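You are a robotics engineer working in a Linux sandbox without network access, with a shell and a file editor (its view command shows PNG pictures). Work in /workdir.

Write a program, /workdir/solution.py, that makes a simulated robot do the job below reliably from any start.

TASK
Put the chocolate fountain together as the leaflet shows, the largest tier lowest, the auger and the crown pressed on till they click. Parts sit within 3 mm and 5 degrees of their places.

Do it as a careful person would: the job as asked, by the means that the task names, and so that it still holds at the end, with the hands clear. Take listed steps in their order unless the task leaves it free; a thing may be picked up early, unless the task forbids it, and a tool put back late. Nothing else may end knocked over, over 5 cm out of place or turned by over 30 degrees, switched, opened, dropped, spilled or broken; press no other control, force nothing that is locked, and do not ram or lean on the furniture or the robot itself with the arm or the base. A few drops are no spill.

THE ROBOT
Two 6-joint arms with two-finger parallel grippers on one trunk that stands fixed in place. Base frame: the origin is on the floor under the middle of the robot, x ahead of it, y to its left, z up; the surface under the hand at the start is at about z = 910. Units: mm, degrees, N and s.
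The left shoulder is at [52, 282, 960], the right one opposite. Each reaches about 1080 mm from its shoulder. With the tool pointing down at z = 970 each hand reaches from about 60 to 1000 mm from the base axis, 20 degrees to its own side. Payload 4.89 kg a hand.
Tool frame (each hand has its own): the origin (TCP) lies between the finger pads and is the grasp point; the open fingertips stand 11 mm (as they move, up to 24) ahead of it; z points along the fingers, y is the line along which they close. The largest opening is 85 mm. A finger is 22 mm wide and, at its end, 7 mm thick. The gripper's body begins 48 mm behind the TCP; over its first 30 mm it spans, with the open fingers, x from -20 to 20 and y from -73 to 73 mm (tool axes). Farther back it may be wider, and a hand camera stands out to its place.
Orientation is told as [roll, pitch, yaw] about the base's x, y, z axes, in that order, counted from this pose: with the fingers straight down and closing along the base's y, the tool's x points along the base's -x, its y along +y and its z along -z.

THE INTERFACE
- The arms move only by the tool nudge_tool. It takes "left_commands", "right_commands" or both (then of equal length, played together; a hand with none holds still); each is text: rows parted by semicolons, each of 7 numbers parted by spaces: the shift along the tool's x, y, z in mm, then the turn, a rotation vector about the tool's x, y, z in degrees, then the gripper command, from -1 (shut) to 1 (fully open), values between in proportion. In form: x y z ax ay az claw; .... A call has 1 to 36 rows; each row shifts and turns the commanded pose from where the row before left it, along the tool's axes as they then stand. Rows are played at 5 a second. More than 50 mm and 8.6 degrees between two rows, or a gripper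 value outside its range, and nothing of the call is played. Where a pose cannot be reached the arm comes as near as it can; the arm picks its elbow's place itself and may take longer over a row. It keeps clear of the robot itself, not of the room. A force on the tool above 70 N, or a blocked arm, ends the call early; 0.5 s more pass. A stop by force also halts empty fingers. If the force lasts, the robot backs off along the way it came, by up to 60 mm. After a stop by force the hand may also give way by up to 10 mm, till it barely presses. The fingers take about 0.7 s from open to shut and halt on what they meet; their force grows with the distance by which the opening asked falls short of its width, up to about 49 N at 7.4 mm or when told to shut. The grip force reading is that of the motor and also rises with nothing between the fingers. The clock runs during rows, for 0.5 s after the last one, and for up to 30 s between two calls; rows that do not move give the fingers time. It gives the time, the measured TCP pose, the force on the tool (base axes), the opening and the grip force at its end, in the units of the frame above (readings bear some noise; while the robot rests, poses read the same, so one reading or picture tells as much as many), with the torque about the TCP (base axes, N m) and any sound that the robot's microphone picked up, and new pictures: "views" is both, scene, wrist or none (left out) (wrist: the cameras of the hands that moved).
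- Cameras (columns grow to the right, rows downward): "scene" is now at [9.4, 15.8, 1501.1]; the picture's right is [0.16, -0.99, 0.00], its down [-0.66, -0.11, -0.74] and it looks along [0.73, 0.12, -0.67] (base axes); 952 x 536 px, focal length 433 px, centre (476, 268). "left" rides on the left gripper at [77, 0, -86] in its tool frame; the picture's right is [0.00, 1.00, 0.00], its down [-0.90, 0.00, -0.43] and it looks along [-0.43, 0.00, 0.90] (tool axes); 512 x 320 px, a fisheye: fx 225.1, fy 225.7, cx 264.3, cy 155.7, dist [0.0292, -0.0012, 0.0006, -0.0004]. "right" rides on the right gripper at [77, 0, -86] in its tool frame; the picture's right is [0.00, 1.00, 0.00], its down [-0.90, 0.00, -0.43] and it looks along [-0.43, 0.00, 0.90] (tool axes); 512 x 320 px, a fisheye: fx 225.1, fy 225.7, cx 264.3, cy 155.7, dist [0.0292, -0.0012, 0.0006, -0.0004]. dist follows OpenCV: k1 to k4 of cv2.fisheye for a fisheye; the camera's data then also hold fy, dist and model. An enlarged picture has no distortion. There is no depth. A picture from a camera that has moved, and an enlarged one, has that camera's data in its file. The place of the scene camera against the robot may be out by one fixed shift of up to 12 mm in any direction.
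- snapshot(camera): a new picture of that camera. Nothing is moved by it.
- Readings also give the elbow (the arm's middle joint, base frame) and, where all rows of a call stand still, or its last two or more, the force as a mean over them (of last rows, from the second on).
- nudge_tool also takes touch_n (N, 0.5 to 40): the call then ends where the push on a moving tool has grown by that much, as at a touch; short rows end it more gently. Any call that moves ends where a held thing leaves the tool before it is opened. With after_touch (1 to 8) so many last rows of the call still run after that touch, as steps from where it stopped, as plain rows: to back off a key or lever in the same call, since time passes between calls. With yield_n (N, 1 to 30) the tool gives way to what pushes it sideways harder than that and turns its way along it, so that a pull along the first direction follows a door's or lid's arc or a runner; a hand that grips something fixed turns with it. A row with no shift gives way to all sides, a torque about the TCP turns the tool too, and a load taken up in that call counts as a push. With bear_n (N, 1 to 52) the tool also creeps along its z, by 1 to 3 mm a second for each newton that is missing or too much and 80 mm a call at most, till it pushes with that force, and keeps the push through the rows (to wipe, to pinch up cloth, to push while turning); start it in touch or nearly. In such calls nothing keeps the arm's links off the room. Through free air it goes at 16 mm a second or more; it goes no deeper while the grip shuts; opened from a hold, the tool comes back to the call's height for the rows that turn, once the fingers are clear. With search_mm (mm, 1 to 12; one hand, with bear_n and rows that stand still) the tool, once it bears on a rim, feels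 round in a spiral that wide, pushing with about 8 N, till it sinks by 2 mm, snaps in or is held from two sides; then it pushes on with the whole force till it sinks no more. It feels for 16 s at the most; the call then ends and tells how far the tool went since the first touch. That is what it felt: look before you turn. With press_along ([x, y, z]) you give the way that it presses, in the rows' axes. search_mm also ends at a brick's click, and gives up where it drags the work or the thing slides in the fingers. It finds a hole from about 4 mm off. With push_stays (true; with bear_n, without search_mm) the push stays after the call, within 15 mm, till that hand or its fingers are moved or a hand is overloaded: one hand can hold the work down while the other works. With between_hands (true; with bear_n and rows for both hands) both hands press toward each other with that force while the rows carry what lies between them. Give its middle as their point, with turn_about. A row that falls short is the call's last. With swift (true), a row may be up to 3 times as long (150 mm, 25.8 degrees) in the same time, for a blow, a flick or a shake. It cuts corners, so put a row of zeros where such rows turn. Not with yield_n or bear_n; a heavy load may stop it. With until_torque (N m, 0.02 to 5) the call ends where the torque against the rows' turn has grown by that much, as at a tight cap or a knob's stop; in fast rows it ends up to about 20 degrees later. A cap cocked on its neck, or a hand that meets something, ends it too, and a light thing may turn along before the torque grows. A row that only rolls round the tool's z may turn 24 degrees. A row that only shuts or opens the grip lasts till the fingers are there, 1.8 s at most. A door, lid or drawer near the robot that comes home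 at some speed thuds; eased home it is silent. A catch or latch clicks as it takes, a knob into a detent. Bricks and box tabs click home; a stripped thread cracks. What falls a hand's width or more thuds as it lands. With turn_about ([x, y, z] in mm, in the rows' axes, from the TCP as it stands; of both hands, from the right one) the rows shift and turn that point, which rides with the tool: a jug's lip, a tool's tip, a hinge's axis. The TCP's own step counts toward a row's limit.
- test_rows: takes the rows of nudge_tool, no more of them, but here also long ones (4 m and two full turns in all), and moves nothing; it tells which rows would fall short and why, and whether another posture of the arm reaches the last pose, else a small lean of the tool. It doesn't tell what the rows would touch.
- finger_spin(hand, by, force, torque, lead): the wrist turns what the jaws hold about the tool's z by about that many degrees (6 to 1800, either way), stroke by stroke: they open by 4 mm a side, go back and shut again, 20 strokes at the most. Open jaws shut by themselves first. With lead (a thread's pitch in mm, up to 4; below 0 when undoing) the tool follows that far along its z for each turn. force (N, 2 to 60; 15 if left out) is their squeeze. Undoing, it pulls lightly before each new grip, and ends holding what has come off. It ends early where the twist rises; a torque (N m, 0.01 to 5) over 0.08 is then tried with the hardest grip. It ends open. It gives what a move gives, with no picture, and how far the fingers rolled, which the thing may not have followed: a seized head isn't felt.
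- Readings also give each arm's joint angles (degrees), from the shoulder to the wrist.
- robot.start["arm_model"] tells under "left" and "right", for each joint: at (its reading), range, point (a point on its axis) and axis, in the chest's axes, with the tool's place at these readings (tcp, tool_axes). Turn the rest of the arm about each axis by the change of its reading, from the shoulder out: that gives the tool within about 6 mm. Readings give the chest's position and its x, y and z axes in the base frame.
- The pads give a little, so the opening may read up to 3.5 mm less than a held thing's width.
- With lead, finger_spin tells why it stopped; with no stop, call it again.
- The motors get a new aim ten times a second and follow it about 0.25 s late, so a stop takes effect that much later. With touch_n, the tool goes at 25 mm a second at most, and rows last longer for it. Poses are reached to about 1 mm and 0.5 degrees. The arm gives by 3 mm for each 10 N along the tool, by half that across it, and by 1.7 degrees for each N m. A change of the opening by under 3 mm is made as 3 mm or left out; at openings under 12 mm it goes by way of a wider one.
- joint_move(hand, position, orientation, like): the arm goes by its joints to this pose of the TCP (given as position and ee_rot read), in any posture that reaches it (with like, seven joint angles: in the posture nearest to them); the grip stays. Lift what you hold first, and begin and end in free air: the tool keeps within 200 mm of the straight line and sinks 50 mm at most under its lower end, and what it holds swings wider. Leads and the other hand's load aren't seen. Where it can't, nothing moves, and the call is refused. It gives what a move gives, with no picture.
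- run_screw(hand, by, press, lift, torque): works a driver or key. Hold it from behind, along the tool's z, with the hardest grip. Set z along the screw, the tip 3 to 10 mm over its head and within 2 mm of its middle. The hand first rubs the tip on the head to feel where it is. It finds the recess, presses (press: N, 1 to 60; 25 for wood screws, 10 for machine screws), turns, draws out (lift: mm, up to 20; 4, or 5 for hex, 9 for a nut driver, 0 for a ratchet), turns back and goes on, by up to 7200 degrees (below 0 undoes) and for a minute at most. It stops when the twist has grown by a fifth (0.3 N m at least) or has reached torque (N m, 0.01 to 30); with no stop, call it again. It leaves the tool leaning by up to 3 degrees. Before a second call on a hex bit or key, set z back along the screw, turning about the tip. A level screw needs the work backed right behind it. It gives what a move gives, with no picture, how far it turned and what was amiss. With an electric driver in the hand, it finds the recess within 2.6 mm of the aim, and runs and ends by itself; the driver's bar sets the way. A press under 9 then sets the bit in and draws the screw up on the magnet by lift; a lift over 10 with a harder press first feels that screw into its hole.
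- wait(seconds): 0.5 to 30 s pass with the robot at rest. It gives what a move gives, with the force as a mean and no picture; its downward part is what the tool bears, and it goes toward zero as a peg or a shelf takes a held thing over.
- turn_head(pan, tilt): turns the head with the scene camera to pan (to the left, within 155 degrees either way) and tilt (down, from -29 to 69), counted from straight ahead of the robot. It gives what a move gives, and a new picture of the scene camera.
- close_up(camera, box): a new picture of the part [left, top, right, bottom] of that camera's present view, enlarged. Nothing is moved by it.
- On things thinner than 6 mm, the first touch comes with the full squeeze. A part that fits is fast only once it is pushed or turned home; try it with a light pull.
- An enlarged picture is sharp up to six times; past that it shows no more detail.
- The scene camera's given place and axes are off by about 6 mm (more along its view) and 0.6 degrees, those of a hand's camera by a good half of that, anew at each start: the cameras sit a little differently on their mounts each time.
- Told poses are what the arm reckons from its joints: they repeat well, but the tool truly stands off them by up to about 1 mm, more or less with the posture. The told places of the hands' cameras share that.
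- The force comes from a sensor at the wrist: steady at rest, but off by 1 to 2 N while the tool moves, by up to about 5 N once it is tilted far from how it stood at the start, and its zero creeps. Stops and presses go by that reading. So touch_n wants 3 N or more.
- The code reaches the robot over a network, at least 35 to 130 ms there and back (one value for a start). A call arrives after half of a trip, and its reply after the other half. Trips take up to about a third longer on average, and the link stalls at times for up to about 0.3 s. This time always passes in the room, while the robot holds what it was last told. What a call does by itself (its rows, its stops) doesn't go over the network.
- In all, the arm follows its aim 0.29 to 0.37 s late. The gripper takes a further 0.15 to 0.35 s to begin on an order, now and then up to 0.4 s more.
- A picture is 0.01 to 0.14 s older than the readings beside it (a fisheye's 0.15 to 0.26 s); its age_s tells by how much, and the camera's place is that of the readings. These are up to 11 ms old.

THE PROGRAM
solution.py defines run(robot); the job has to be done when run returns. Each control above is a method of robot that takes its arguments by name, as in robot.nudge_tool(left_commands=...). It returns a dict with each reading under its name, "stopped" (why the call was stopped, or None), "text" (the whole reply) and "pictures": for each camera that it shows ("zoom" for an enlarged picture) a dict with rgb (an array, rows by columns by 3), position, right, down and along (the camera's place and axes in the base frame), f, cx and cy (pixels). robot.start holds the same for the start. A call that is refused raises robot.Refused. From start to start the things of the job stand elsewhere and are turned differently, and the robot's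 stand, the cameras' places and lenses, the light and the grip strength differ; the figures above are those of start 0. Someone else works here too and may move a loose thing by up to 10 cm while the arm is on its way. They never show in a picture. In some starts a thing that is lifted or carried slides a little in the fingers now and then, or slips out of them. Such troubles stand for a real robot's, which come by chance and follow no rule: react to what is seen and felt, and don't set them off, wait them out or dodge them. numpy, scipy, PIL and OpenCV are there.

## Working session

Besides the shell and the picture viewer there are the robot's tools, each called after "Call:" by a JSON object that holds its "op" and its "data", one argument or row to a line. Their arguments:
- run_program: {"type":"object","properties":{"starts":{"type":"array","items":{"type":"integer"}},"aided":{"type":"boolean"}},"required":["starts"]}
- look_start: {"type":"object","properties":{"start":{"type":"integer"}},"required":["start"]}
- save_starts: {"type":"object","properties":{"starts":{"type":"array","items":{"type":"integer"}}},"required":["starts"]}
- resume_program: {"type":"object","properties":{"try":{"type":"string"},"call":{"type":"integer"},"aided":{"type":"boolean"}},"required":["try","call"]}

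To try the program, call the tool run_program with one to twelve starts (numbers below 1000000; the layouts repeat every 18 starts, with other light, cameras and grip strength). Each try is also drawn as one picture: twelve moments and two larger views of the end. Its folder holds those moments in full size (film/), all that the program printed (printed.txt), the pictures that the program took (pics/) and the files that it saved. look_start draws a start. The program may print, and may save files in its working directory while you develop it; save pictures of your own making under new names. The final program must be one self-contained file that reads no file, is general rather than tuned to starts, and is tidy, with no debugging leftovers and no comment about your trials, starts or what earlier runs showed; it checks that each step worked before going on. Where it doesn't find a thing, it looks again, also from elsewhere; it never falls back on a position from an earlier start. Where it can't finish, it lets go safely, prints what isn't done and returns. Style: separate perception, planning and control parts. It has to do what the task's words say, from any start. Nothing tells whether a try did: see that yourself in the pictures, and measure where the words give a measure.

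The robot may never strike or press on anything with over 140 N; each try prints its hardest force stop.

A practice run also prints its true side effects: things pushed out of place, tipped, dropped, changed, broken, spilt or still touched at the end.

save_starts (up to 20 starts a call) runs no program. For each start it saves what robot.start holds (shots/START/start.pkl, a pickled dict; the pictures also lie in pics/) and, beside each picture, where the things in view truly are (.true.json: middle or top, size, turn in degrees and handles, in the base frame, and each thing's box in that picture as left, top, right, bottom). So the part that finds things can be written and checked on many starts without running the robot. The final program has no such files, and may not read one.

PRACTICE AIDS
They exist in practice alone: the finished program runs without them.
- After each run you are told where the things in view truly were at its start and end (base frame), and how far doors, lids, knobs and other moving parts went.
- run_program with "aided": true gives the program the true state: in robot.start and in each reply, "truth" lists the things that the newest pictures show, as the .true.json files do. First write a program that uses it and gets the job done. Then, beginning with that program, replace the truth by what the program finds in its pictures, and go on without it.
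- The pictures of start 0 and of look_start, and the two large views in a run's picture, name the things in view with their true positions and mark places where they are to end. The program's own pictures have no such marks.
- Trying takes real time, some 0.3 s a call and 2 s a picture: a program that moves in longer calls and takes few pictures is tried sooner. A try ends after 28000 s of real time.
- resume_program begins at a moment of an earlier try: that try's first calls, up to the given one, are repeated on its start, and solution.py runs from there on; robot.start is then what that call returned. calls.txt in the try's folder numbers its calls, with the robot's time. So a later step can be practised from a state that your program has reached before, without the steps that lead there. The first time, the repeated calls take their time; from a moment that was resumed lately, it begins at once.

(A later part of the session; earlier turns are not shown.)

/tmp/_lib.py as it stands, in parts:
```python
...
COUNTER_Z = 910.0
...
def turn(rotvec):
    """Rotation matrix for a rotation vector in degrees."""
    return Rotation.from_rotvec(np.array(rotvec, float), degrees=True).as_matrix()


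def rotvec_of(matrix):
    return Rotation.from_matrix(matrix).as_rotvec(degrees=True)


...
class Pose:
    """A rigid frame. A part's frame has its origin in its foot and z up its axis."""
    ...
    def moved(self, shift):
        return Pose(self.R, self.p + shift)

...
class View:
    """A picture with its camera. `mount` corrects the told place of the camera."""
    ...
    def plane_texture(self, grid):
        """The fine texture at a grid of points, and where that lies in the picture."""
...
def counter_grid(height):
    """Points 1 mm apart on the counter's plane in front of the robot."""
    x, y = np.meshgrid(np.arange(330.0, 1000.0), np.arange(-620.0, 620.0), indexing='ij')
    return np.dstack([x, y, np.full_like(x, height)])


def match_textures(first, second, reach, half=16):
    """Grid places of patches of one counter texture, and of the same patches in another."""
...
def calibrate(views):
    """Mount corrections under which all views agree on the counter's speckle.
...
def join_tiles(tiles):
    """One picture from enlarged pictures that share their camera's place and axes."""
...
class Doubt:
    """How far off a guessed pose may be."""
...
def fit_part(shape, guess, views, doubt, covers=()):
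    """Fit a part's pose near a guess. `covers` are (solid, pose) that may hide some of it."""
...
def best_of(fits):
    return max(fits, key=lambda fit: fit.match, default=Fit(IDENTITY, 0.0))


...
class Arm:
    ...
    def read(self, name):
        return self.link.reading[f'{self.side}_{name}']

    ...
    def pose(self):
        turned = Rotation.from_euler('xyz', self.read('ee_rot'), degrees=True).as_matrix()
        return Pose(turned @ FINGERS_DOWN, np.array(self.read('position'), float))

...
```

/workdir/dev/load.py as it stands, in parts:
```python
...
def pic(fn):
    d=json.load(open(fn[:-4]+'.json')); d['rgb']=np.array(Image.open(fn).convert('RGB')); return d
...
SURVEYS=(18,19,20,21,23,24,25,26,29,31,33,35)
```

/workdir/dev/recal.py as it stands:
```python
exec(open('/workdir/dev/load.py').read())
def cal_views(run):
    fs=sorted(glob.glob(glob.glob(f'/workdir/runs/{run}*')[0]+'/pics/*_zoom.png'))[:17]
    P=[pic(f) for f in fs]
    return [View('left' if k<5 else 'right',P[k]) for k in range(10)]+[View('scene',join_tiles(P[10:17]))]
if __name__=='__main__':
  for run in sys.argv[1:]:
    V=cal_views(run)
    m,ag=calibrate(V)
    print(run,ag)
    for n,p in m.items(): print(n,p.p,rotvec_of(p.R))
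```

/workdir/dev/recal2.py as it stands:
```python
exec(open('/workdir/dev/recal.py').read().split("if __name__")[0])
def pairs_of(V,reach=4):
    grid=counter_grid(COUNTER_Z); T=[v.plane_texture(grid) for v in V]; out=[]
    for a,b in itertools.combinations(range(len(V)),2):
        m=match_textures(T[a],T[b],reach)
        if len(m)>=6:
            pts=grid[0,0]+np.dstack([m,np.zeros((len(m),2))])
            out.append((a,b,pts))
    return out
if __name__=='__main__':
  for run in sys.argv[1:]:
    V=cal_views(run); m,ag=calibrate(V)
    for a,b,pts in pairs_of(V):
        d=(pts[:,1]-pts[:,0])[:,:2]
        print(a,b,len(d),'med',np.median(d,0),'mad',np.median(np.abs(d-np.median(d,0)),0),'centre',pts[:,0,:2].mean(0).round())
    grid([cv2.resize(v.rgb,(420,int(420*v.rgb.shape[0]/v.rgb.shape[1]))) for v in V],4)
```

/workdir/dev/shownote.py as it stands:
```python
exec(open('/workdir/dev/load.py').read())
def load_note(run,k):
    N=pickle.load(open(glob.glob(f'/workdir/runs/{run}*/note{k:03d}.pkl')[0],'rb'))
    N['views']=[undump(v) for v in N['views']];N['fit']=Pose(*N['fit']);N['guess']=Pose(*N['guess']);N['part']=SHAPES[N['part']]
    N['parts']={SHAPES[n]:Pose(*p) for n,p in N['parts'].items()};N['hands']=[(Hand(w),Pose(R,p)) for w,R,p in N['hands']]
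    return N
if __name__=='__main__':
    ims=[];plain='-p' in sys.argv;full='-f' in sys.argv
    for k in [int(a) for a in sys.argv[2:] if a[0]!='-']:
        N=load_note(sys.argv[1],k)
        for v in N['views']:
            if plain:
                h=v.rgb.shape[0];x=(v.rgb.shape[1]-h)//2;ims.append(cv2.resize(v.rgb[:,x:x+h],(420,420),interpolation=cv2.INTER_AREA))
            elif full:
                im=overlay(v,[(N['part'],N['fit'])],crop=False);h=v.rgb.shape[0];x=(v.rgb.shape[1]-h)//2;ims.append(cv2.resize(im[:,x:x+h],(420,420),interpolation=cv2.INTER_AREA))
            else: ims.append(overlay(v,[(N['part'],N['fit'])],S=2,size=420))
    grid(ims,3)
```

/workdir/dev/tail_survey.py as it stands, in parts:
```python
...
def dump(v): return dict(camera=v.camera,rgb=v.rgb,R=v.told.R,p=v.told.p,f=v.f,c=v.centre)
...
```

View /workdir/pics/a.png

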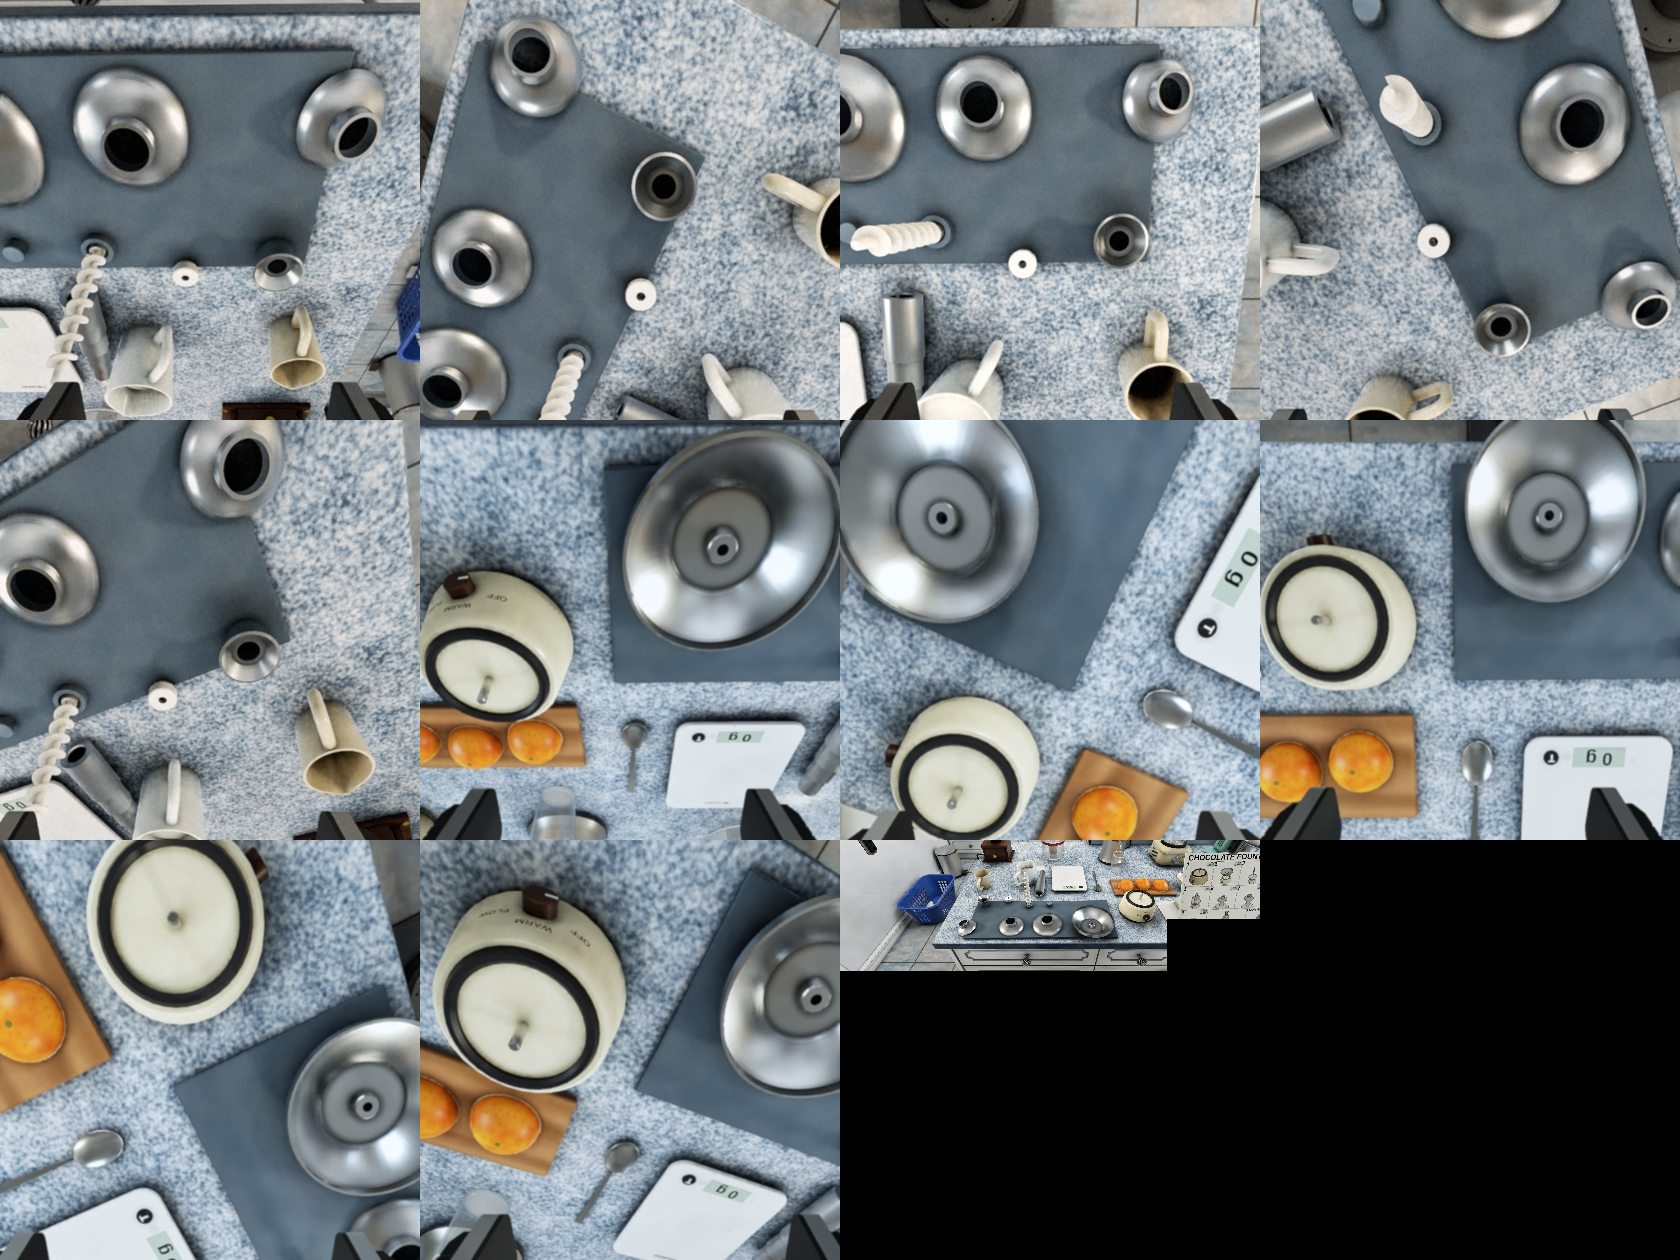

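Call:
{"op": "save_starts", "data": {
  "starts": [100,109,115,119]
}}

```text
shots/100: start.pkl, pics/000_scene.true.json, pics/000_right.true.json, pics/000_left.true.json
shots/109: start.pkl, pics/000_scene.true.json, pics/000_right.true.json, pics/000_left.true.json
shots/115: start.pkl, pics/000_scene.true.json, pics/000_right.true.json, pics/000_left.true.json
shots/119: start.pkl, pics/000_scene.true.json, pics/000_right.true.json, pics/000_left.true.json
```

```bash
cd /workdir && for s in 7 115 1 109; do python3 - <<EOF
import json,glob,pickle
f=glob.glob('/workdir/shots/$s/**/*scene*.true.json',recursive=True)[0]
T=json.load(open(f)); T=T if isinstance(T,list) else T['things']
print($s,[(t['name'][-10:],t.get('centre')) for t in T if 'fountain' in t['name']])
S=pickle.load(open('/workdir/shots/$s/start.pkl','rb'))
print(S['chest position'] if 'chest position' in S else [k for k in S], {k:{n:v for n,v in p.items() if n in('f','fy','cx','cy','dist')} for k,p in S['pictures'].items()})
EOF
done
```

```text
7 [('motor base', [610.0, -358.0, 960.0]), ('ntain bowl', [517.0, -152.0, 941.0]), ('tain tower', [807.0, 74.0, 932.0]), ('tain crown', [648.0, 298.0, 938.0]), ('arts board', [570.0, 45.0, 922.0])]
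[0.1, -0.0, 960.2] {'scene': {'f': 364.0, 'cx': 476.0, 'cy': 268.0}, 'right': {'f': 225.1, 'cx': 264.3, 'cy': 155.7, 'fy': 225.7, 'dist': array([ 0.0292, -0.0012,  0.0006, -0.0004])}, 'left': {'f': 225.1, 'cx': 264.3, 'cy': 155.7, 'fy': 225.7, 'dist': array([ 0.0292, -0.0012,  0.0006, -0.0004])}}
115 [('motor base', [610.0, -358.0, 960.0]), ('ntain bowl', [517.0, -152.0, 941.0]), ('tain tower', [798.0, 60.0, 932.0]), ('tain crown', [648.0, 298.0, 938.0]), ('arts board', [570.0, 45.0, 922.0])]
[-0.1, 0.1, 959.9] {'scene': {'f': 380.2, 'cx': 476.0, 'cy': 268.0}, 'right': {'f': 225.1, 'cx': 264.3, 'cy': 155.7, 'fy': 225.7, 'dist': array([ 0.0292, -0.0012,  0.0006, -0.0004])}, 'left': {'f': 225.1, 'cx': 264.3, 'cy': 155.7, 'fy': 225.7, 'dist': array([ 0.0292, -0.0012,  0.0006, -0.0004])}}
1 [('motor base', [504.0, -374.0, 960.0]), ('ntain bowl', [557.0, -176.0, 941.0]), ('tain tower', [758.0, -37.0, 949.0]), ('tain crown', [583.0, 311.0, 938.0]), ('arts board', [533.0, 37.0, 922.0])]
[-0.0, -0.0, 960.1] {'scene': {'f': 414.0, 'cx': 476.0, 'cy': 268.0}, 'right': {'f': 225.1, 'cx': 264.3, 'cy': 155.7, 'fy': 225.7, 'dist': array([ 0.0292, -0.0012,  0.0006, -0.0004])}, 'left': {'f': 225.1, 'cx': 264.3, 'cy': 155.7, 'fy': 225.7, 'dist': array([ 0.0292, -0.0012,  0.0006, -0.0004])}}
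109 [('motor base', [504.0, -374.0, 960.0]), ('ntain bowl', [557.0, -176.0, 941.0]), ('tain tower', [758.0, -37.0, 949.0]), ('tain crown', [583.0, 311.0, 938.0]), ('arts board', [533.0, 37.0, 922.0])]
[0.0, 0.0, 960.1] {'scene': {'f': 382.0, 'cx': 476.0, 'cy': 268.0}, 'right': {'f': 225.1, 'cx': 264.3, 'cy': 155.7, 'fy': 225.7, 'dist': array([ 0.0292, -0.0012,  0.0006, -0.0004])}, 'left': {'f': 225.1, 'cx': 264.3, 'cy': 155.7, 'fy': 225.7, 'dist': array([ 0.0292, -0.0012,  0.0006, -0.0004])}}
```

```bash
cd /workdir && cat > dev/t17.py <<'EOF'
exec(open('/workdir/dev/load.py').read())
for s in SURVEYS:
    D=pickle.load(open(f'/workdir/runs/010_start{s}/data.pkl','rb'))
    print(s,len(D['cal']),*[f"{n} {p} {rotvec_of(R)}" for n,(R,p) in D['mounts'].items()])
EOF
python3 dev/t17.py; ls runs/016_start100/pics | sed -n 8,60p | grep png | tr '\n' ' '
```

```text
18 11 left [ 2.6   2.38 -4.29] [-0.1  -0.11 -0.27] right [4.88 3.   5.75] [0.28 0.04 0.01] scene [  0.15   1.39 -13.47] [-0.35 -0.34  0.24]
19 11 left [-2.14 -1.17 -4.34] [ 0.29 -0.06 -0.05] right [ 0.27 -0.36  0.43] [ 0.3  -0.04 -0.17] scene [-2.61  1.72 16.2 ] [0.25 0.09 0.41]
20 11 left [-0.48 -1.81 -6.32] [-0.33 -0.07 -0.39] right [ -1.93   1.12 -11.74] [ 0.33 -0.32 -0.33] scene [-2.69 -5.64  0.75] [ 0.15 -0.    0.41]
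21 11 left [ 1.   -4.14  5.94] [-0.35  0.34  0.21] right [ 1.65  5.01 -1.71] [-0.32  0.23 -0.23] scene [-7.46  9.14 13.97] [ 0.05 -0.2  -0.13]
23 11 left [ 1.02 -0.44 -4.5 ] [0.12 0.13 0.29] right [-3.17  1.97 -1.45] [ 0.18 -0.26 -0.05] scene [ 5.04  1.1  -1.49] [ 0.19  0.17 -0.32]
24 11 left [-1.29  0.84 -3.01] [-0.1  -0.17 -0.14] right [-0.11  0.01  4.79] [-0.07 -0.07 -0.34] scene [ 7.17  1.93 -4.89] [ 0.19  0.2  -0.16]
25 11 left [-0.33 -1.58 -1.31] [-0.34  0.29  0.03] right [ 1.89 -2.96  6.03] [0.03 0.15 0.01] scene [-6.09  2.08 -5.31] [ 0.92 -0.58 -0.3 ]
26 11 left [ 1.91 -0.54 -0.48] [-0.02  0.03  0.05] right [ 3.5  -2.17  5.22] [-0.33 -0.49  0.34] scene [-1.8   8.26  6.82] [0.   0.31 0.4 ]
29 11 left [ 1.2  -1.33  0.75] [ 0.1  -0.16  0.18] right [ 6.17 -0.87  3.45] [ 0.38 -0.06 -0.01] scene [-0.76  2.03 14.52] [-0.25  0.36  0.  ]
31 11 left [2.3  2.53 3.55] [-0.35 -0.66  0.19] right [-1.86  2.96  3.6 ] [-0.02 -0.18  0.31] scene [-2.12  0.04  8.63] [ 0.23 -0.42 -0.31]
33 11 left [-0.43  3.43 -6.27] [ 0.33 -0.27  0.19] right [ 2.59 -1.11 -5.35] [ 0.14 -0.01 -0.  ] scene [  4.22   0.96 -16.4 ] [-0.14  0.6   0.06]
35 11 left [ 0.2  -0.09  7.34] [-0.1   0.18 -0.05] right [ 1.98 -3.52  6.39] [ 0.56 -0.18 -0.48] scene [3.82 1.1  6.28] [-0.47  0.76 -0.32]
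001_scene.png 006_zoom.png 009_zoom.png 011_zoom.png 014_zoom.png 016_zoom.png 020_zoom.png 023_zoom.png 025_zoom.png 028_zoom.png 030_zoom.png 033_zoom.png 034_zoom.png 035_zoom.png 036_zoom.png 037_zoom.png 038_zoom.png 041_zoom.png 042_zoom.png 054_zoom.png 055_zoom.png 056_zoom.png 058_zoom.png 059_zoom.png 060_zoom.png 068_zoom.png 069_zoom.png 
```

```bash
cd /workdir && cat > dev/bundle.py <<'EOF'
exec(open('/workdir/dev/recal2.py').read().split("if __name__")[0])
def all_views(run):
    d=glob.glob(f'/workdir/runs/{run}*')[0]
    out=[]
    for f in sorted(glob.glob(d+'/pics/*_zoom.png')):
        p=pic(f)
        if p['position'][2]>1480 and abs(p['position'][0])<100: cam='scene'
        else: cam=None
        out.append((f[-12:-9],cam,p))
    return out
if __name__=='__main__':
    for n,cam,p in all_views(sys.argv[1])[:120]:
        if cam is None: print(n,p['position'],p['along'],p['right'],p['f'],p['rgb'].shape,p['age_s'])
EOF
python3 dev/bundle.py 017_start115 | head -70
```

```text
Traceback (most recent call last):
  File "/workdir/dev/bundle.py", line 1, in <module>
    exec(open('/workdir/dev/recal2.py').read().split("if __name__")[0])
    ~~~~^^^^^^^^^^^^^^^^^^^^^^^^^^^^^^^^^^^^^^^^^^^^^^^^^^^^^^^^^^^^^^^
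  File "<string>", line 1
    exec(open('/workdir/dev/recal.py').read().split("
                                                    ^
SyntaxError: unterminated string literal (detected at line 1)
```

```bash
cd /workdir && cat > dev/callib.py <<'EOF'
exec(open('/workdir/dev/load.py').read())
def run_dir(run): return glob.glob(f'/workdir/runs/{run}*')[0]
def all_views(run):
    out=[]
    for f in sorted(glob.glob(run_dir(run)+'/pics/*_zoom.png')):
        p=json.load(open(f[:-4]+'.json'))
        scene=p['position'][2]>1480 and abs(p['position'][0])<100
        out.append((int(os.path.basename(f).split('_')[0]),scene,f,p))
    return out
def cal_views(run):
    A=all_views(run)
    V=[View('left' if k<5 else 'right',pic(A[k][2])) for k in range(10)]
    n=10
    while A[n+1][1] and A[n+1][0]==A[n][0]+1: n+=1
    return V+[View('scene',join_tiles([pic(a[2]) for a in A[10:n+1]]))]
def pairs_of(V,reach=4):
    grid=counter_grid(COUNTER_Z); T=[v.plane_texture(grid) for v in V]; out=[]
    for a,b in itertools.combinations(range(len(V)),2):
        m=match_textures(T[a],T[b],reach)
        if len(m)>=6:
            pts=grid[0,0]+np.dstack([m,np.zeros((len(m),2))])
            out.append((a,b,pts))
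    return out
EOF
cat > dev/t18.py <<'EOF'
exec(open('/workdir/dev/callib.py').read())
for n,scene,f,p in all_views(sys.argv[1])[:120]:
    if not scene: print(n,p['position'],p['along'],p['right'],p['f'],p['age_s'])
EOF
python3 dev/t18.py 017_start115 | head -60
```

```text
6 [391.3, 230.4, 1231.1] [0.7699, -0.0005, -0.6382] [0.0031, 1.0, 0.003] 443.1 0.18
9 [622.5, 310.5, 1320.6] [0.1672, -0.3517, -0.9211] [0.9053, 0.4248, 0.0022] 517.1 0.175
11 [624.1, 230.0, 1328.7] [0.2637, -0.0002, -0.9646] [0.004, 1.0, 0.0009] 458.6 0.194
14 [624.7, 150.6, 1320.2] [0.1616, 0.3498, -0.9227] [-0.9082, 0.4185, -0.0004] 513.9 0.19
16 [441.7, 332.4, 1254.0] [0.6458, -0.3007, -0.7018] [0.4205, 0.9073, -0.0018] 499.1 0.182
20 [390.5, -229.8, 1233.4] [0.7701, -0.0043, -0.6379] [0.0042, 1.0, -0.0016] 448.5 0.241
23 [622.2, -150.9, 1321.7] [0.1642, -0.3475, -0.9232] [0.9076, 0.42, 0.0033] 518.3 0.22
25 [623.4, -230.1, 1329.2] [0.2652, -0.0002, -0.9642] [0.0002, 1.0, -0.0002] 458.6 0.226
28 [622.6, -309.1, 1321.8] [0.1635, 0.3495, -0.9226] [-0.905, 0.4255, 0.0008] 521.2 0.231
30 [441.8, -332.9, 1255.8] [0.641, 0.3071, -0.7036] [-0.431, 0.9024, 0.0012] 505.7 0.236
43 [440.5, -173.1, 1104.7] [0.4211, 0.1197, -0.899] [-0.2623, 0.965, 0.0057] 413.1 0.212
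57 [614.3, -51.4, 1147.2] [-0.0025, -0.9805, -0.1966] [1.0, -0.0018, -0.0033] 770.4 0.182
58 [539.0, -356.0, 1151.4] [0.4281, -0.0074, -0.9037] [0.0022, 1.0, -0.0072] 244.0 0.221
67 [614.2, -51.3, 1147.2] [-0.0024, -0.9804, -0.1967] [1.0, -0.0018, -0.0033] 840.3 0.177
68 [536.7, -356.0, 1165.0] [0.4363, -0.0026, -0.8998] [0.0023, 1.0, -0.0017] 411.9 0.229
73 [572.6, 68.9, 1215.5] [0.3715, 0.2175, -0.9026] [-0.4962, 0.8682, 0.005] 1030.1 0.223
87 [614.5, -50.9, 1190.6] [0.0011, -0.9799, -0.1995] [1.0, 0.0012, -0.0002] 550.3 0.185
88 [537.3, -356.9, 1264.3] [0.4247, -0.0016, -0.9054] [-0.0023, 1.0, -0.0028] 427.4 0.214
98 [614.4, -51.0, 1190.6] [0.001, -0.9799, -0.1996] [1.0, 0.0011, -0.0003] 786.9 0.168
99 [536.9, -357.5, 1278.6] [0.4328, 0.003, -0.9016] [-0.0021, 1.0, 0.0023] 876.5 0.24
104 [678.5, 61.9, 1104.3] [0.7125, 0.0004, -0.7016] [-0.001, 1.0, -0.0005] 495.3 0.212
108 [642.5, 71.6, 1100.6] [0.4317, -0.0276, -0.9016] [0.0605, 0.9982, -0.0016] 567.3 0.231
127 [389.9, -36.4, 1101.9] [0.4209, -0.2501, -0.8719] [-0.5042, -0.8636, 0.0044] 603.9 0.239
140 [615.1, -50.5, 1355.5] [0.0015, -0.98, -0.199] [1.0, 0.0018, -0.0017] 581.3 0.185
141 [493.2, -359.4, 1392.6] [0.8706, -0.0017, -0.492] [0.0016, 1.0, -0.0007] 401.9 0.215
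144 [615.1, -50.4, 1355.5] [0.0016, -0.98, -0.1991] [1.0, 0.0019, -0.0017] 619.1 0.164
145 [490.9, -355.3, 1377.3] [0.8791, -0.0112, -0.4764] [0.0021, 0.9998, -0.0197] 402.7 0.226
156 [615.0, -50.4, 1355.5] [0.0015, -0.98, -0.1991] [1.0, 0.0018, -0.0016] 957.0 0.174
157 [450.7, -353.3, 1238.7] [0.8752, -0.0043, -0.4839] [-0.0049, 0.9998, -0.0177] 591.5 0.227
161 [379.0, -62.1, 1007.4] [0.8366, 0.4704, -0.2809] [-0.4915, 0.8709, -0.005] 603.9 0.227
174 [617.7, -51.0, 1305.6] [0.0043, -0.9789, -0.2044] [1.0, 0.0042, 0.001] 1007.5 0.172
175 [488.1, -360.0, 1238.9] [0.9576, 0.0054, -0.2881] [-0.0047, 1.0, 0.0032] 373.0 0.234
181 [617.7, -50.9, 1305.6] [0.0043, -0.9789, -0.2045] [1.0, 0.0043, 0.0009] 1069.8 0.185
182 [490.0, -358.7, 1118.5] [0.9574, 0.0061, -0.2886] [-0.0048, 1.0, 0.0051] 369.4 0.238
186 [617.6, -50.9, 1305.6] [0.0043, -0.9789, -0.2045] [1.0, 0.0042, 0.0009] 1061.1 0.178
187 [489.2, -358.2, 1108.6] [0.9773, -0.0021, -0.2116] [-0.0029, 0.9997, -0.0232] 373.5 0.237
196 [615.5, -51.0, 1305.9] [0.0045, -0.9788, -0.2047] [1.0, 0.0044, 0.0012] 1130.5 0.179
197 [431.2, -356.8, 1108.1] [0.9858, -0.0023, -0.168] [-0.0018, 0.9997, -0.0242] 609.2 0.232
201 [395.1, 40.8, 1007.6] [0.6816, 0.677, -0.2776] [-0.7055, 0.7087, -0.0033] 734.0 0.212
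213 [617.2, -51.7, 1306.3] [0.0017, -0.9803, -0.1975] [1.0, 0.0017, -0.0001] 1019.8 0.164
214 [492.6, -356.5, 1239.7] [0.9605, -0.0027, -0.2781] [0.0036, 1.0, 0.0028] 454.1 0.237
218 [617.1, -51.8, 1306.4] [0.0016, -0.9803, -0.1976] [1.0, 0.0016, -0.0001] 1108.6 0.179
219 [495.6, -358.7, 1223.8] [0.958, -0.0029, -0.2865] [0.0038, 1.0, 0.0022] 462.1 0.242
224 [617.2, -51.8, 1306.3] [0.0016, -0.9803, -0.1976] [1.0, 0.0016, -0.0001] 1204.7 0.167
225 [497.1, -358.6, 1190.2] [0.9606, -0.0029, -0.2779] [0.0037, 1.0, 0.0025] 447.0 0.24
230 [617.1, -51.8, 1306.4] [0.0016, -0.9803, -0.1976] [1.0, 0.0016, -0.0] 1212.7 0.172
231 [494.8, -357.1, 1138.5] [0.9854, -0.0042, -0.1703] [0.0036, 1.0, -0.0038] 457.9 0.231
235 [617.1, -51.8, 1306.4] [0.0016, -0.9803, -0.1976] [1.0, 0.0016, -0.0] 1214.3 0.194
236 [495.3, -357.5, 1124.4] [0.9983, -0.0044, -0.0587] [0.0041, 1.0, -0.0042] 460.0 0.233
242 [617.1, -51.7, 1306.4] [0.0016, -0.9803, -0.1976] [1.0, 0.0016, -0.0] 1225.7 0.185
243 [492.9, -358.1, 1088.7] [0.9991, 0.0003, -0.0422] [-0.0005, 1.0, -0.0061] 457.5 0.238
261 [618.2, -51.9, 1215.6] [0.0029, -0.9798, -0.2] [1.0, 0.0031, -0.0009] 902.3 0.175
262 [351.1, -468.8, 1376.7] [0.4316, -0.0033, -0.9021] [-0.0003, 1.0, -0.0038] 765.9 0.237
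266 [445.0, -404.2, 1168.7] [0.928, 0.2452, -0.2805] [-0.2564, 0.9666, -0.0032] 721.3 0.238
278 [617.1, -52.4, 1303.9] [-0.0002, -0.9799, -0.1996] [1.0, 0.0002, -0.0019] 1033.6 0.188
279 [492.3, -358.3, 1239.7] [0.9598, 0.0025, -0.2809] [-0.0021, 1.0, 0.0016] 453.4 0.227
284 [617.2, -52.4, 1304.0] [-0.0002, -0.9799, -0.1997] [1.0, 0.0002, -0.0019] 1214.3 0.194
285 [492.2, -360.0, 1154.6] [0.9599, 0.0007, -0.2803] [-0.0013, 1.0, -0.0023] 464.9 0.223
291 [617.1, -52.4, 1304.0] [-0.0002, -0.9799, -0.1997] [1.0, 0.0002, -0.0019] 1228.9 0.175
292 [490.7, -358.6, 1113.7] [0.9741, -0.0013, -0.2259] [-0.001, 0.9999, -0.0101] 472.1 0.238
```

```bash
cd /workdir && cat > dev/t19.py <<'EOF'
exec(open('/workdir/dev/callib.py').read())
run='017_start115'
V=cal_views(run);m,ag=calibrate(V)
A={a[0]:a for a in all_views(run)}
extra=[('right',n) for n in (43,58,68,88,104,108,127,141,175,182,262)]+[('left',n) for n in (57,87,140,174,181,213,261)]
V+=[View(c,pic(A[n][2]),m[c]) for c,n in extra]
names=list(range(11))+[f'{c[0]}{n}' for c,n in extra]
P=pairs_of(V,12)
pairs=[]
for a,b,pts in P:
    d=(pts[:,1]-pts[:,0])[:,:2]
    if b>10 and a==10: print(names[a],names[b],len(d),'med',np.median(d,0),'mad',np.median(np.abs(d-np.median(d,0)),0),'centre',pts[:,0,:2].mean(0).round())
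    pairs.append([(k,(pts[:,n]-V[k].pose.p)@V[k].pose.R) for n,k in enumerate((a,b))])
pickle.dump((pairs,[(v.camera,v.told.R,v.told.p) for v in V],names,{c:(p.R,p.p) for c,p in m.items()}),open('/tmp/pairs115.pkl','wb'))
EOF
time python3 dev/t19.py
```

```text
10 r43 17 med [1.63 0.05] mad [1.31 1.1 ] centre [ 573. -195.]
10 r58 20 med [-0.43  1.02] mad [0.07 0.36] centre [ 533. -338.]
10 r68 24 med [-0.46  1.2 ] mad [0.34 0.28] centre [ 671. -383.]
10 r88 37 med [-0.55  0.9 ] mad [0.2 0.1] centre [ 729. -375.]
10 r104 7 med [-0.46 -2.53] mad [0.69 0.2 ] centre [838.  63.]
10 r108 9 med [ 0.55 -2.72] mad [0.77 0.26] centre [825.  43.]
10 r127 13 med [ 2.84 -1.36] mad [1.42 0.31] centre [ 655. -154.]
10 r141 78 med [-2.98  0.12] mad [0.17 0.33] centre [ 855. -351.]
10 r175 88 med [-2.82  0.02] mad [0.35 0.14] centre [ 870. -387.]
10 r182 6 med [-0.35 -1.01] mad [0.07 0.04] centre [ 870. -568.]
10 r262 30 med [-1.64  1.  ] mad [0.28 0.38] centre [ 827. -273.]
real	0m14.585s
user	0m14.734s
sys	0m0.635s
```

```bash
cd /workdir && cat > dev/t20.py <<'EOF'
exec(open('/workdir/dev/callib.py').read())
pairs,told,names,m0=pickle.load(open('/tmp/pairs115.pkl','rb'))
cams=['left','right','scene']
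def solve(pairs,fs,per=0.0,h=0.5,label=''):
    n=len(told)
    prior=np.array(([3,3,6]+[.4]*3+[fs])*2+[8,8,12]+[.8]*3+[fs]+[h]+([per*1.0]*3+[per*0.1]*3)*(n if per else 0))
    x=np.zeros(len(prior))
    for k,c in enumerate(cams): x[7*k:7*k+6]=[*m0[c][1],*rotvec_of(m0[c][0])]
    def gaps(x,pairs):
        poses=[]
        for i,(c,R,p) in enumerate(told):
            k=cams.index(c);P=Pose(R,p)@Pose(turn(x[7*k+3:7*k+6]),x[7*k:7*k+3])
            if per and c!='scene': P=P@Pose(turn(x[22+6*i+3:22+6*i+6]),x[22+6*i:22+6*i+3])
            poses.append((P,x[7*k+6]))
        out=[]
        for pair in pairs:
            hits=[]
            for i,rays in pair:
                P,f=poses[i]
                r=rays.copy()
                if f:
                    th=np.arctan2(np.hypot(r[:,0],r[:,1]),r[:,2]); s=np.tan(th*(1+f))/np.tan(th) if told[i][0]!='scene' else 1+f+0*th
                    r[:,:2]*=s[:,None]
                r=r@P.R.T;hits.append(P.p[:2]+r[:,:2]*(910+x[21]-P.p[2])/r[:,2:])
            out.append(hits[0]-hits[1])
        return out
    for tol in (4,2,1.2):
        w=[8/np.sqrt(len(g)+20)/(1+(g**2).sum(1)/tol**2) for g in gaps(x,pairs)]
        r=least_squares(lambda x:np.concatenate([(g*ww[:,None]).ravel() for g,ww in zip(gaps(x,pairs),w)]+[x/prior]),x,x_scale=prior,max_nfev=4);x=r.x
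    G=gaps(x,pairs);e=np.linalg.norm(np.vstack(G),axis=1)
    print(label,'median',np.median(e).round(2),'p80',np.percentile(e,80).round(2),'h',x[21].round(2))
    for k,c in enumerate(cams): print('  ',c,x[7*k:7*k+3],x[7*k+3:7*k+6],'f%',(100*x[7*k+6]).round(2))
    return x
base=[p for p in pairs if p[1][0]<=10]
solve(base,1e-6,label='cal only')
solve(base,0.02,label='cal only f')
solve(base,1e-6,h=10,label='cal only h')
solve(pairs,1e-6,label='all')
solve(pairs,0.02,label='all f')
solve(pairs,1e-6,h=10,label='all h')
solve(base,1e-6,per=0.6,label='cal only per-view')
EOF
time python3 dev/t20.py
```

```text
cal only median 0.47 p80 2.07 h 0.08
   left [ 4.58 -0.76 -9.55] [ 0.68 -0.43 -0.21] f% 0.0
   right [  2.28   3.35 -10.85] [0.34 0.09 0.06] f% 0.0
   scene [  0.74   3.54 -10.88] [-0.14  0.14  0.08] f% 0.0
cal only f median 0.47 p80 2.07 h 0.1
   left [ 4.5  -0.86 -8.58] [ 0.67 -0.42 -0.22] f% 0.18
   right [  2.36   3.19 -10.18] [0.33 0.08 0.07] f% 0.09
   scene [ 1.05  3.14 -7.4 ] [-0.16  0.12  0.08] f% 0.38
cal only h median 0.47 p80 2.07 h 0.09
   left [ 4.58 -0.76 -9.55] [ 0.68 -0.43 -0.21] f% 0.0
   right [  2.28   3.35 -10.86] [0.34 0.09 0.06] f% 0.0
   scene [  0.74   3.53 -10.88] [-0.14  0.14  0.08] f% 0.0
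all median 0.68 p80 1.89 h 0.27
   left [  6.32  -0.42 -11.36] [ 0.67 -0.72  0.09] f% 0.0
   right [ 1.95  1.67 -8.11] [0.18 0.13 0.16] f% 0.0
   scene [ 2.13  1.59 -9.29] [-0.24  0.07  0.18] f% 0.0
all f median 0.59 p80 1.99 h 0.3
   left [ 5.54 -0.63 -8.48] [ 0.65 -0.6  -0.02] f% 0.68
   right [ 2.22  1.68 -6.81] [0.19 0.09 0.16] f% 0.25
   scene [5.78 0.71 8.61] [-0.31 -0.14  0.17] f% 2.02
all h median 0.68 p80 1.89 h 0.28
   left [  6.32  -0.42 -11.36] [ 0.67 -0.72  0.09] f% 0.0
   right [ 1.95  1.67 -8.11] [0.18 0.13 0.16] f% 0.0
   scene [ 2.13  1.58 -9.29] [-0.24  0.07  0.18] f% 0.0
cal only per-view median 0.14 p80 0.45 h -0.15
   left [ 3.43 -1.65 -8.72] [ 0.53 -0.37 -0.16] f% 0.0
   right [ 2.34  1.64 -9.73] [0.2  0.1  0.14] f% 0.0
   scene [ 1.76  4.36 -8.53] [-0.1   0.1   0.14] f% 0.0
real	0m8.046s
user	0m13.208s
sys	0m0.113s
```

```bash
cd /workdir && cat > dev/t21.py <<'EOF'
exec(open('/workdir/dev/shownote.py').read().split("if __name__")[0])
run=sys.argv[1]
for k in map(int,sys.argv[2:]):
    N=load_note(run,k);part=N['part'];cov=N['hands']+[(s,p) for s,p in N['parts'].items() if s is not part]
    out=[]
    for v in N['views']:
        best=best_of(fit_part(part,N['fit'].moved(d*v.pose.R[:,1]),[v],Doubt(3,3,0.01),cov) for d in (-8,-4,0,4,8))
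        out.append(f"{v.camera} {(best.pose.p-N['fit'].p)@v.pose.R} {best.match:.2f}")
    print(k,N['tag'],part.name,N['fit'].p,*out)
EOF
python3 dev/t21.py 017_start115 2 3 4 6 7 8 12 13 16 19 22 25 31; python3 - <<'EOF'
import json
print(json.load(open('/workdir/runs/017_start115/pics/000_left.json')))
print(json.load(open('/workdir/runs/017_start119/pics/000_left.json')))
EOF
```

```text
2 mate base [ 614.88 -357.6   909.99] scene [-0.47  0.02 -1.18] 0.64 left [ 0.38 -4.11 -2.37] 0.45 right [ 0. -8.  0.] 0.00
3 held bowl [ 615.98 -357.68 1035.91] scene [-0.7   0.14 -1.45] 0.63 left [-0.41 -4.36  3.05] 0.39 right [ 0.55  1.38 -2.18] 0.61
4 see bowl [ 615.24 -357.13  981.47] scene [-0.54  0.18 -1.54] 0.64 left [ 0.01 -5.51 -3.63] 0.36 right [ 0.45  0.48 -0.96] 0.52
6 mate bowl [ 614.93 -356.98  980.01] scene [-0.66  0.09 -1.48] 0.59 left [ 0.02 -0.07  0.01] 0.46 right [-0.03  0.04 -0.27] 0.27
7 held auger [ 613.42 -358.17 1036.85] scene [-0.03  0.64 -1.04] 0.38 left [0.04 0.06 0.17] 0.42 right [ 0.03 -0.02 -0.84] 0.45
8 see auger [ 615.18 -358.31  998.86] scene [-1.75  1.38 -3.55] 0.30 left [ 0.02 -3.77 -7.95] 0.52 right [ 0.12 -0.14 -0.49] 0.45
12 mate auger [ 615.01 -357.95  998.04] scene [-0.77  0.39 -1.43] 0.47 left [-0.01 -4.45 -3.81] 0.47 right [-0.01  1.85 -2.53] 0.43
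13 held tower [ 614.62 -358.56 1195.22] scene [-2.24  1.37 -4.13] 0.61 left [ 0.08 -4.78 -4.11] 0.48 right [0.41 0.3  0.19] 0.31
16 see tower [ 614.21 -357.46  985.83] scene [-0.75  0.15 -1.68] 0.57 left [-0.15 -5.91 -3.91] 0.44 right [ 0.33 -0.25 -1.65] 0.30
19 held large tier [ 613.02 -358.98 1196.45] scene [-0.77  0.38 -1.41] 0.66 left [ 2.73 -4.09 -1.12] 0.43 right [-0.57  0.12 -1.13] 0.44
22 see large tier [ 615.11 -358.25 1041.61] scene [-0.11 -0.07 -0.15] 0.66 left [ 0.57 -4.86 -4.61] 0.50 right [ 0.37  0.4  -2.1 ] 0.55
25 held medium tier [ 613.27 -356.57 1198.57] scene [-0.34  0.21 -0.56] 0.67 left [ 2.75 -4.43 -0.36] 0.43 right [-0.62  0.38 -1.23] 0.48
31 see medium tier [ 614.53 -358.2  1078.6 ] scene [ 0.37 -0.14  0.86] 0.64 left [ 1.36 -8.46  1.23] 0.54 right [ 0.02  0.01 -1.58] 0.52
{'position': [371.2, 157.7, 1316.4], 'right': [0.0017, 1.0, 0.0083], 'down': [0.9024, -0.0052, 0.4309], 'along': [0.4309, 0.0068, -0.9023], 'f': 225.1, 'cx': 264.3, 'cy': 155.7, 'fy': 225.7, 'dist': [0.0292, -0.0012, 0.0006, -0.0004], 'model': 'fisheye', 'age_s': 0.194}
{'position': [441.0, 214.9, 1281.5], 'right': [-0.0004, 1.0, -0.0001], 'down': [0.9025, 0.0004, 0.4307], 'along': [0.4307, 0.0001, -0.9025], 'f': 225.1, 'cx': 264.3, 'cy': 155.7, 'fy': 225.7, 'dist': [0.0292, -0.0012, 0.0006, -0.0004], 'model': 'fisheye', 'age_s': 0.235}
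```

```bash
cd /workdir && cat > dev/t22.py <<'EOF'
exec(open('/workdir/dev/callib.py').read())
run='017_start115'
V=cal_views(run);m,ag=calibrate(V)
A={a[0]:a for a in all_views(run)}
pairs,told,names,m0=pickle.load(open('/tmp/pairs115.pkl','rb'))
cams=['left','right','scene']
g=counter_grid(910);T=V[10].plane_texture(g)
for n in (57,67,87,140,174,181,213,261):
    v=View('left',pic(A[n][2]),m['left']);M=match_textures(T,v.plane_texture(g),40)
    d=M[:,1]-M[:,0]
    print(n,len(M),np.median(d,0) if len(M) else '',M[:,0].mean(0)+g[0,0,:2] if len(M) else '')
# each left calibration view alone against the scene, 6 dof
for k in range(10):
    v=V[k];M=match_textures(T,v.plane_texture(g),6)
    pts=g[0,0]+np.dstack([M,np.zeros((len(M),2))]);rays=(pts[:,1]-v.pose.p)@v.pose.R
    def res(x):
        P=v.told@Pose(turn(x[3:]),x[:3]);r=rays@P.R.T
        return (P.p[:2]+r[:,:2]*(910-P.p[2])/r[:,2:]-pts[:,0,:2]).ravel()
    r=least_squares(res,np.zeros(6),loss='soft_l1',f_scale=.2)
    print(k,len(M),r.x,np.median(np.abs(r.fun)).round(2))
EOF
time python3 dev/t22.py
```

```text
57 0  
67 0  
87 0  
140 0  
174 0  
181 0  
213 0  
261 0  
0 127 [ 5.58 -1.14 -9.6   0.64 -0.54 -0.25] 0.06
1 60 [  3.69  -5.04 -10.6    0.13  -0.32  -0.17] 0.02
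2 84 [  7.07  -1.34 -10.02   0.58  -0.74  -0.32] 0.04
3 65 [ 4.03  2.18 -8.9   1.06 -0.38 -0.21] 0.03
4 100 [  5.07  -2.3  -10.38   0.31  -0.44  -0.18] 0.05
5 164 [  1.75   2.95 -10.25   0.32   0.17   0.08] 0.12
6 61 [  3.4    3.11 -10.79   0.28  -0.02  -0.02] 0.08
7 68 [  1.19   3.27 -10.55   0.3    0.22   0.06] 0.08
8 56 [  0.47   1.62 -10.92   0.11   0.31   0.08] 0.05
9 114 [  0.7    2.63 -10.46   0.21   0.27   0.12] 0.09
real	0m6.235s
user	0m6.768s
sys	0m0.328s
```

```bash
cd /workdir && for r in 016_start100 017_start119 017_start109; do echo $r; ks=$(grep -E "^\[[0-9]+\] #[0-9]+ see" runs/$r/printed.txt | sed -E 's/.*#([0-9]+) .*/\1/' | head -9 | tr '\n' ' '); python3 dev/t21.py $r $ks; done
```

```text
016_start100
6 see bowl [ 579.9  -371.82  979.34] scene [0.18 0.02 0.05] 0.68 left [-1.38 -1.48  0.23] 0.42 right [0.11 0.   0.16] 0.60
10 see auger [ 579.   -371.12  997.54] scene [-1.    0.2  -1.81] 0.60 left [-0.57 -0.74 -1.21] 0.31 right [-0.12 -0.05 -0.02] 0.45
14 see tower [ 579.67 -371.27  983.81] scene [ 0.31 -0.07  0.75] 0.56 left [-1.38 -2.8   2.64] 0.41 right [-0.05 -0.02 -0.12] 0.70
18 see large tier [ 579.12 -371.09 1075.27] scene [0.36 0.37 0.54] 0.44 left [-2.19 -2.14  1.41] 0.65 right [-0.11  0.13  0.45] 0.62
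19 see large tier [ 578.08 -369.69 1040.75] scene [ 1.07  0.56 -0.7 ] 0.33 left [ 0.13 -2.83  3.92] 0.44 right [-1.08 -0.28  1.98] 0.40
25 see medium tier [ 579.39 -370.22 1076.22] scene [0.07 0.05 0.1 ] 0.68 left [-0.83 -1.89  1.01] 0.69 right [-0.44 -0.06  1.51] 0.66
29 see small tier [ 580.78 -371.74 1109.28] scene [-0.44  0.21 -0.97] 0.67 left [-2.15 -1.33  0.54] 0.67 right [ 0.03  0.11 -0.2 ] 0.77
33 see guide [ 580.43 -371.64 1161.83] scene [ 0.59 -0.24  1.03] 0.71 left [-1.68 -1.19  0.17] 0.56 right [-0.05 -0.18  1.9 ] 0.72
34 see guide [ 580.25 -371.3  1156.52] scene [ 0.76 -0.36  1.44] 0.64 left [-1.34 -1.5   1.31] 0.49 right [-0.07 -0.12  1.61] 0.70
017_start119
4 see bowl [ 577.88 -377.69  980.97] scene [ 0.31  0.18 -0.1 ] 0.65 left [-0.27 -0.86 -2.14] 0.55 right [ 0.16  0.25 -0.08] 0.57
8 see auger [ 577.36 -378.65  997.  ] scene [-2.83  0.24 -6.2 ] 0.55 left [ 0.11 -0.17 -5.31] 0.52 right [ 0.18  1.37 -3.44] 0.55
12 see tower [ 577.71 -378.14  986.5 ] scene [-0.49  1.07 -0.54] 0.51 left [ 0.19 -2.45 -1.62] 0.52 right [ 0.14 -0.01 -0.25] 0.64
16 see large tier [ 578.24 -377.11 1041.57] scene [ 0.06  0.46 -0.85] 0.42 left [ 0.29 -1.33 -2.18] 0.66 right [ 0.03  0.03 -0.08] 0.70
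20 see medium tier [ 577.64 -377.31 1077.56] scene [-0.15  0.08 -0.26] 0.65 left [ 0.53 -1.31 -2.08] 0.73 right [-0.05  0.08 -0.01] 0.66
21 see medium tier [ 577.97 -377.4  1077.32] scene [-0.05  0.09 -0.3 ] 0.62 left [ 0.06 -1.41 -0.93] 0.67 right [0.27 0.34 0.8 ] 0.66
22 see medium tier [ 577.98 -377.4  1077.35] scene [-0.16  0.13 -0.53] 0.65 left [ 0.14 -1.16 -1.89] 0.74 right [0.23 0.23 0.78] 0.76
27 see small tier [ 578.21 -377.97 1111.08] scene [-0.61  0.52 -1.85] 0.57 left [-0.7  -0.84 -2.44] 0.65 right [ 0.19  0.29 -0.94] 0.70
33 see guide [ 578.48 -376.87 1161.25] scene [ 0.4   0.35 -1.52] 0.44 left [-1.05 -0.55  2.12] 0.32 right [ 0.01 -0.01  0.2 ] 0.67
017_start109
4 see bowl [ 508.22 -373.78  979.79] scene [ 0.43 -0.09  1.  ] 0.68 left [-1.28  0.3   1.37] 0.48 right [-0.08 -0.39  0.46] 0.57
8 see auger [ 507.36 -373.24  999.51] scene [-1.46  0.05 -2.51] 0.60 left [-0.02  0.29 -0.63] 0.51 right [-1.02  0.18  2.03] 0.54
```

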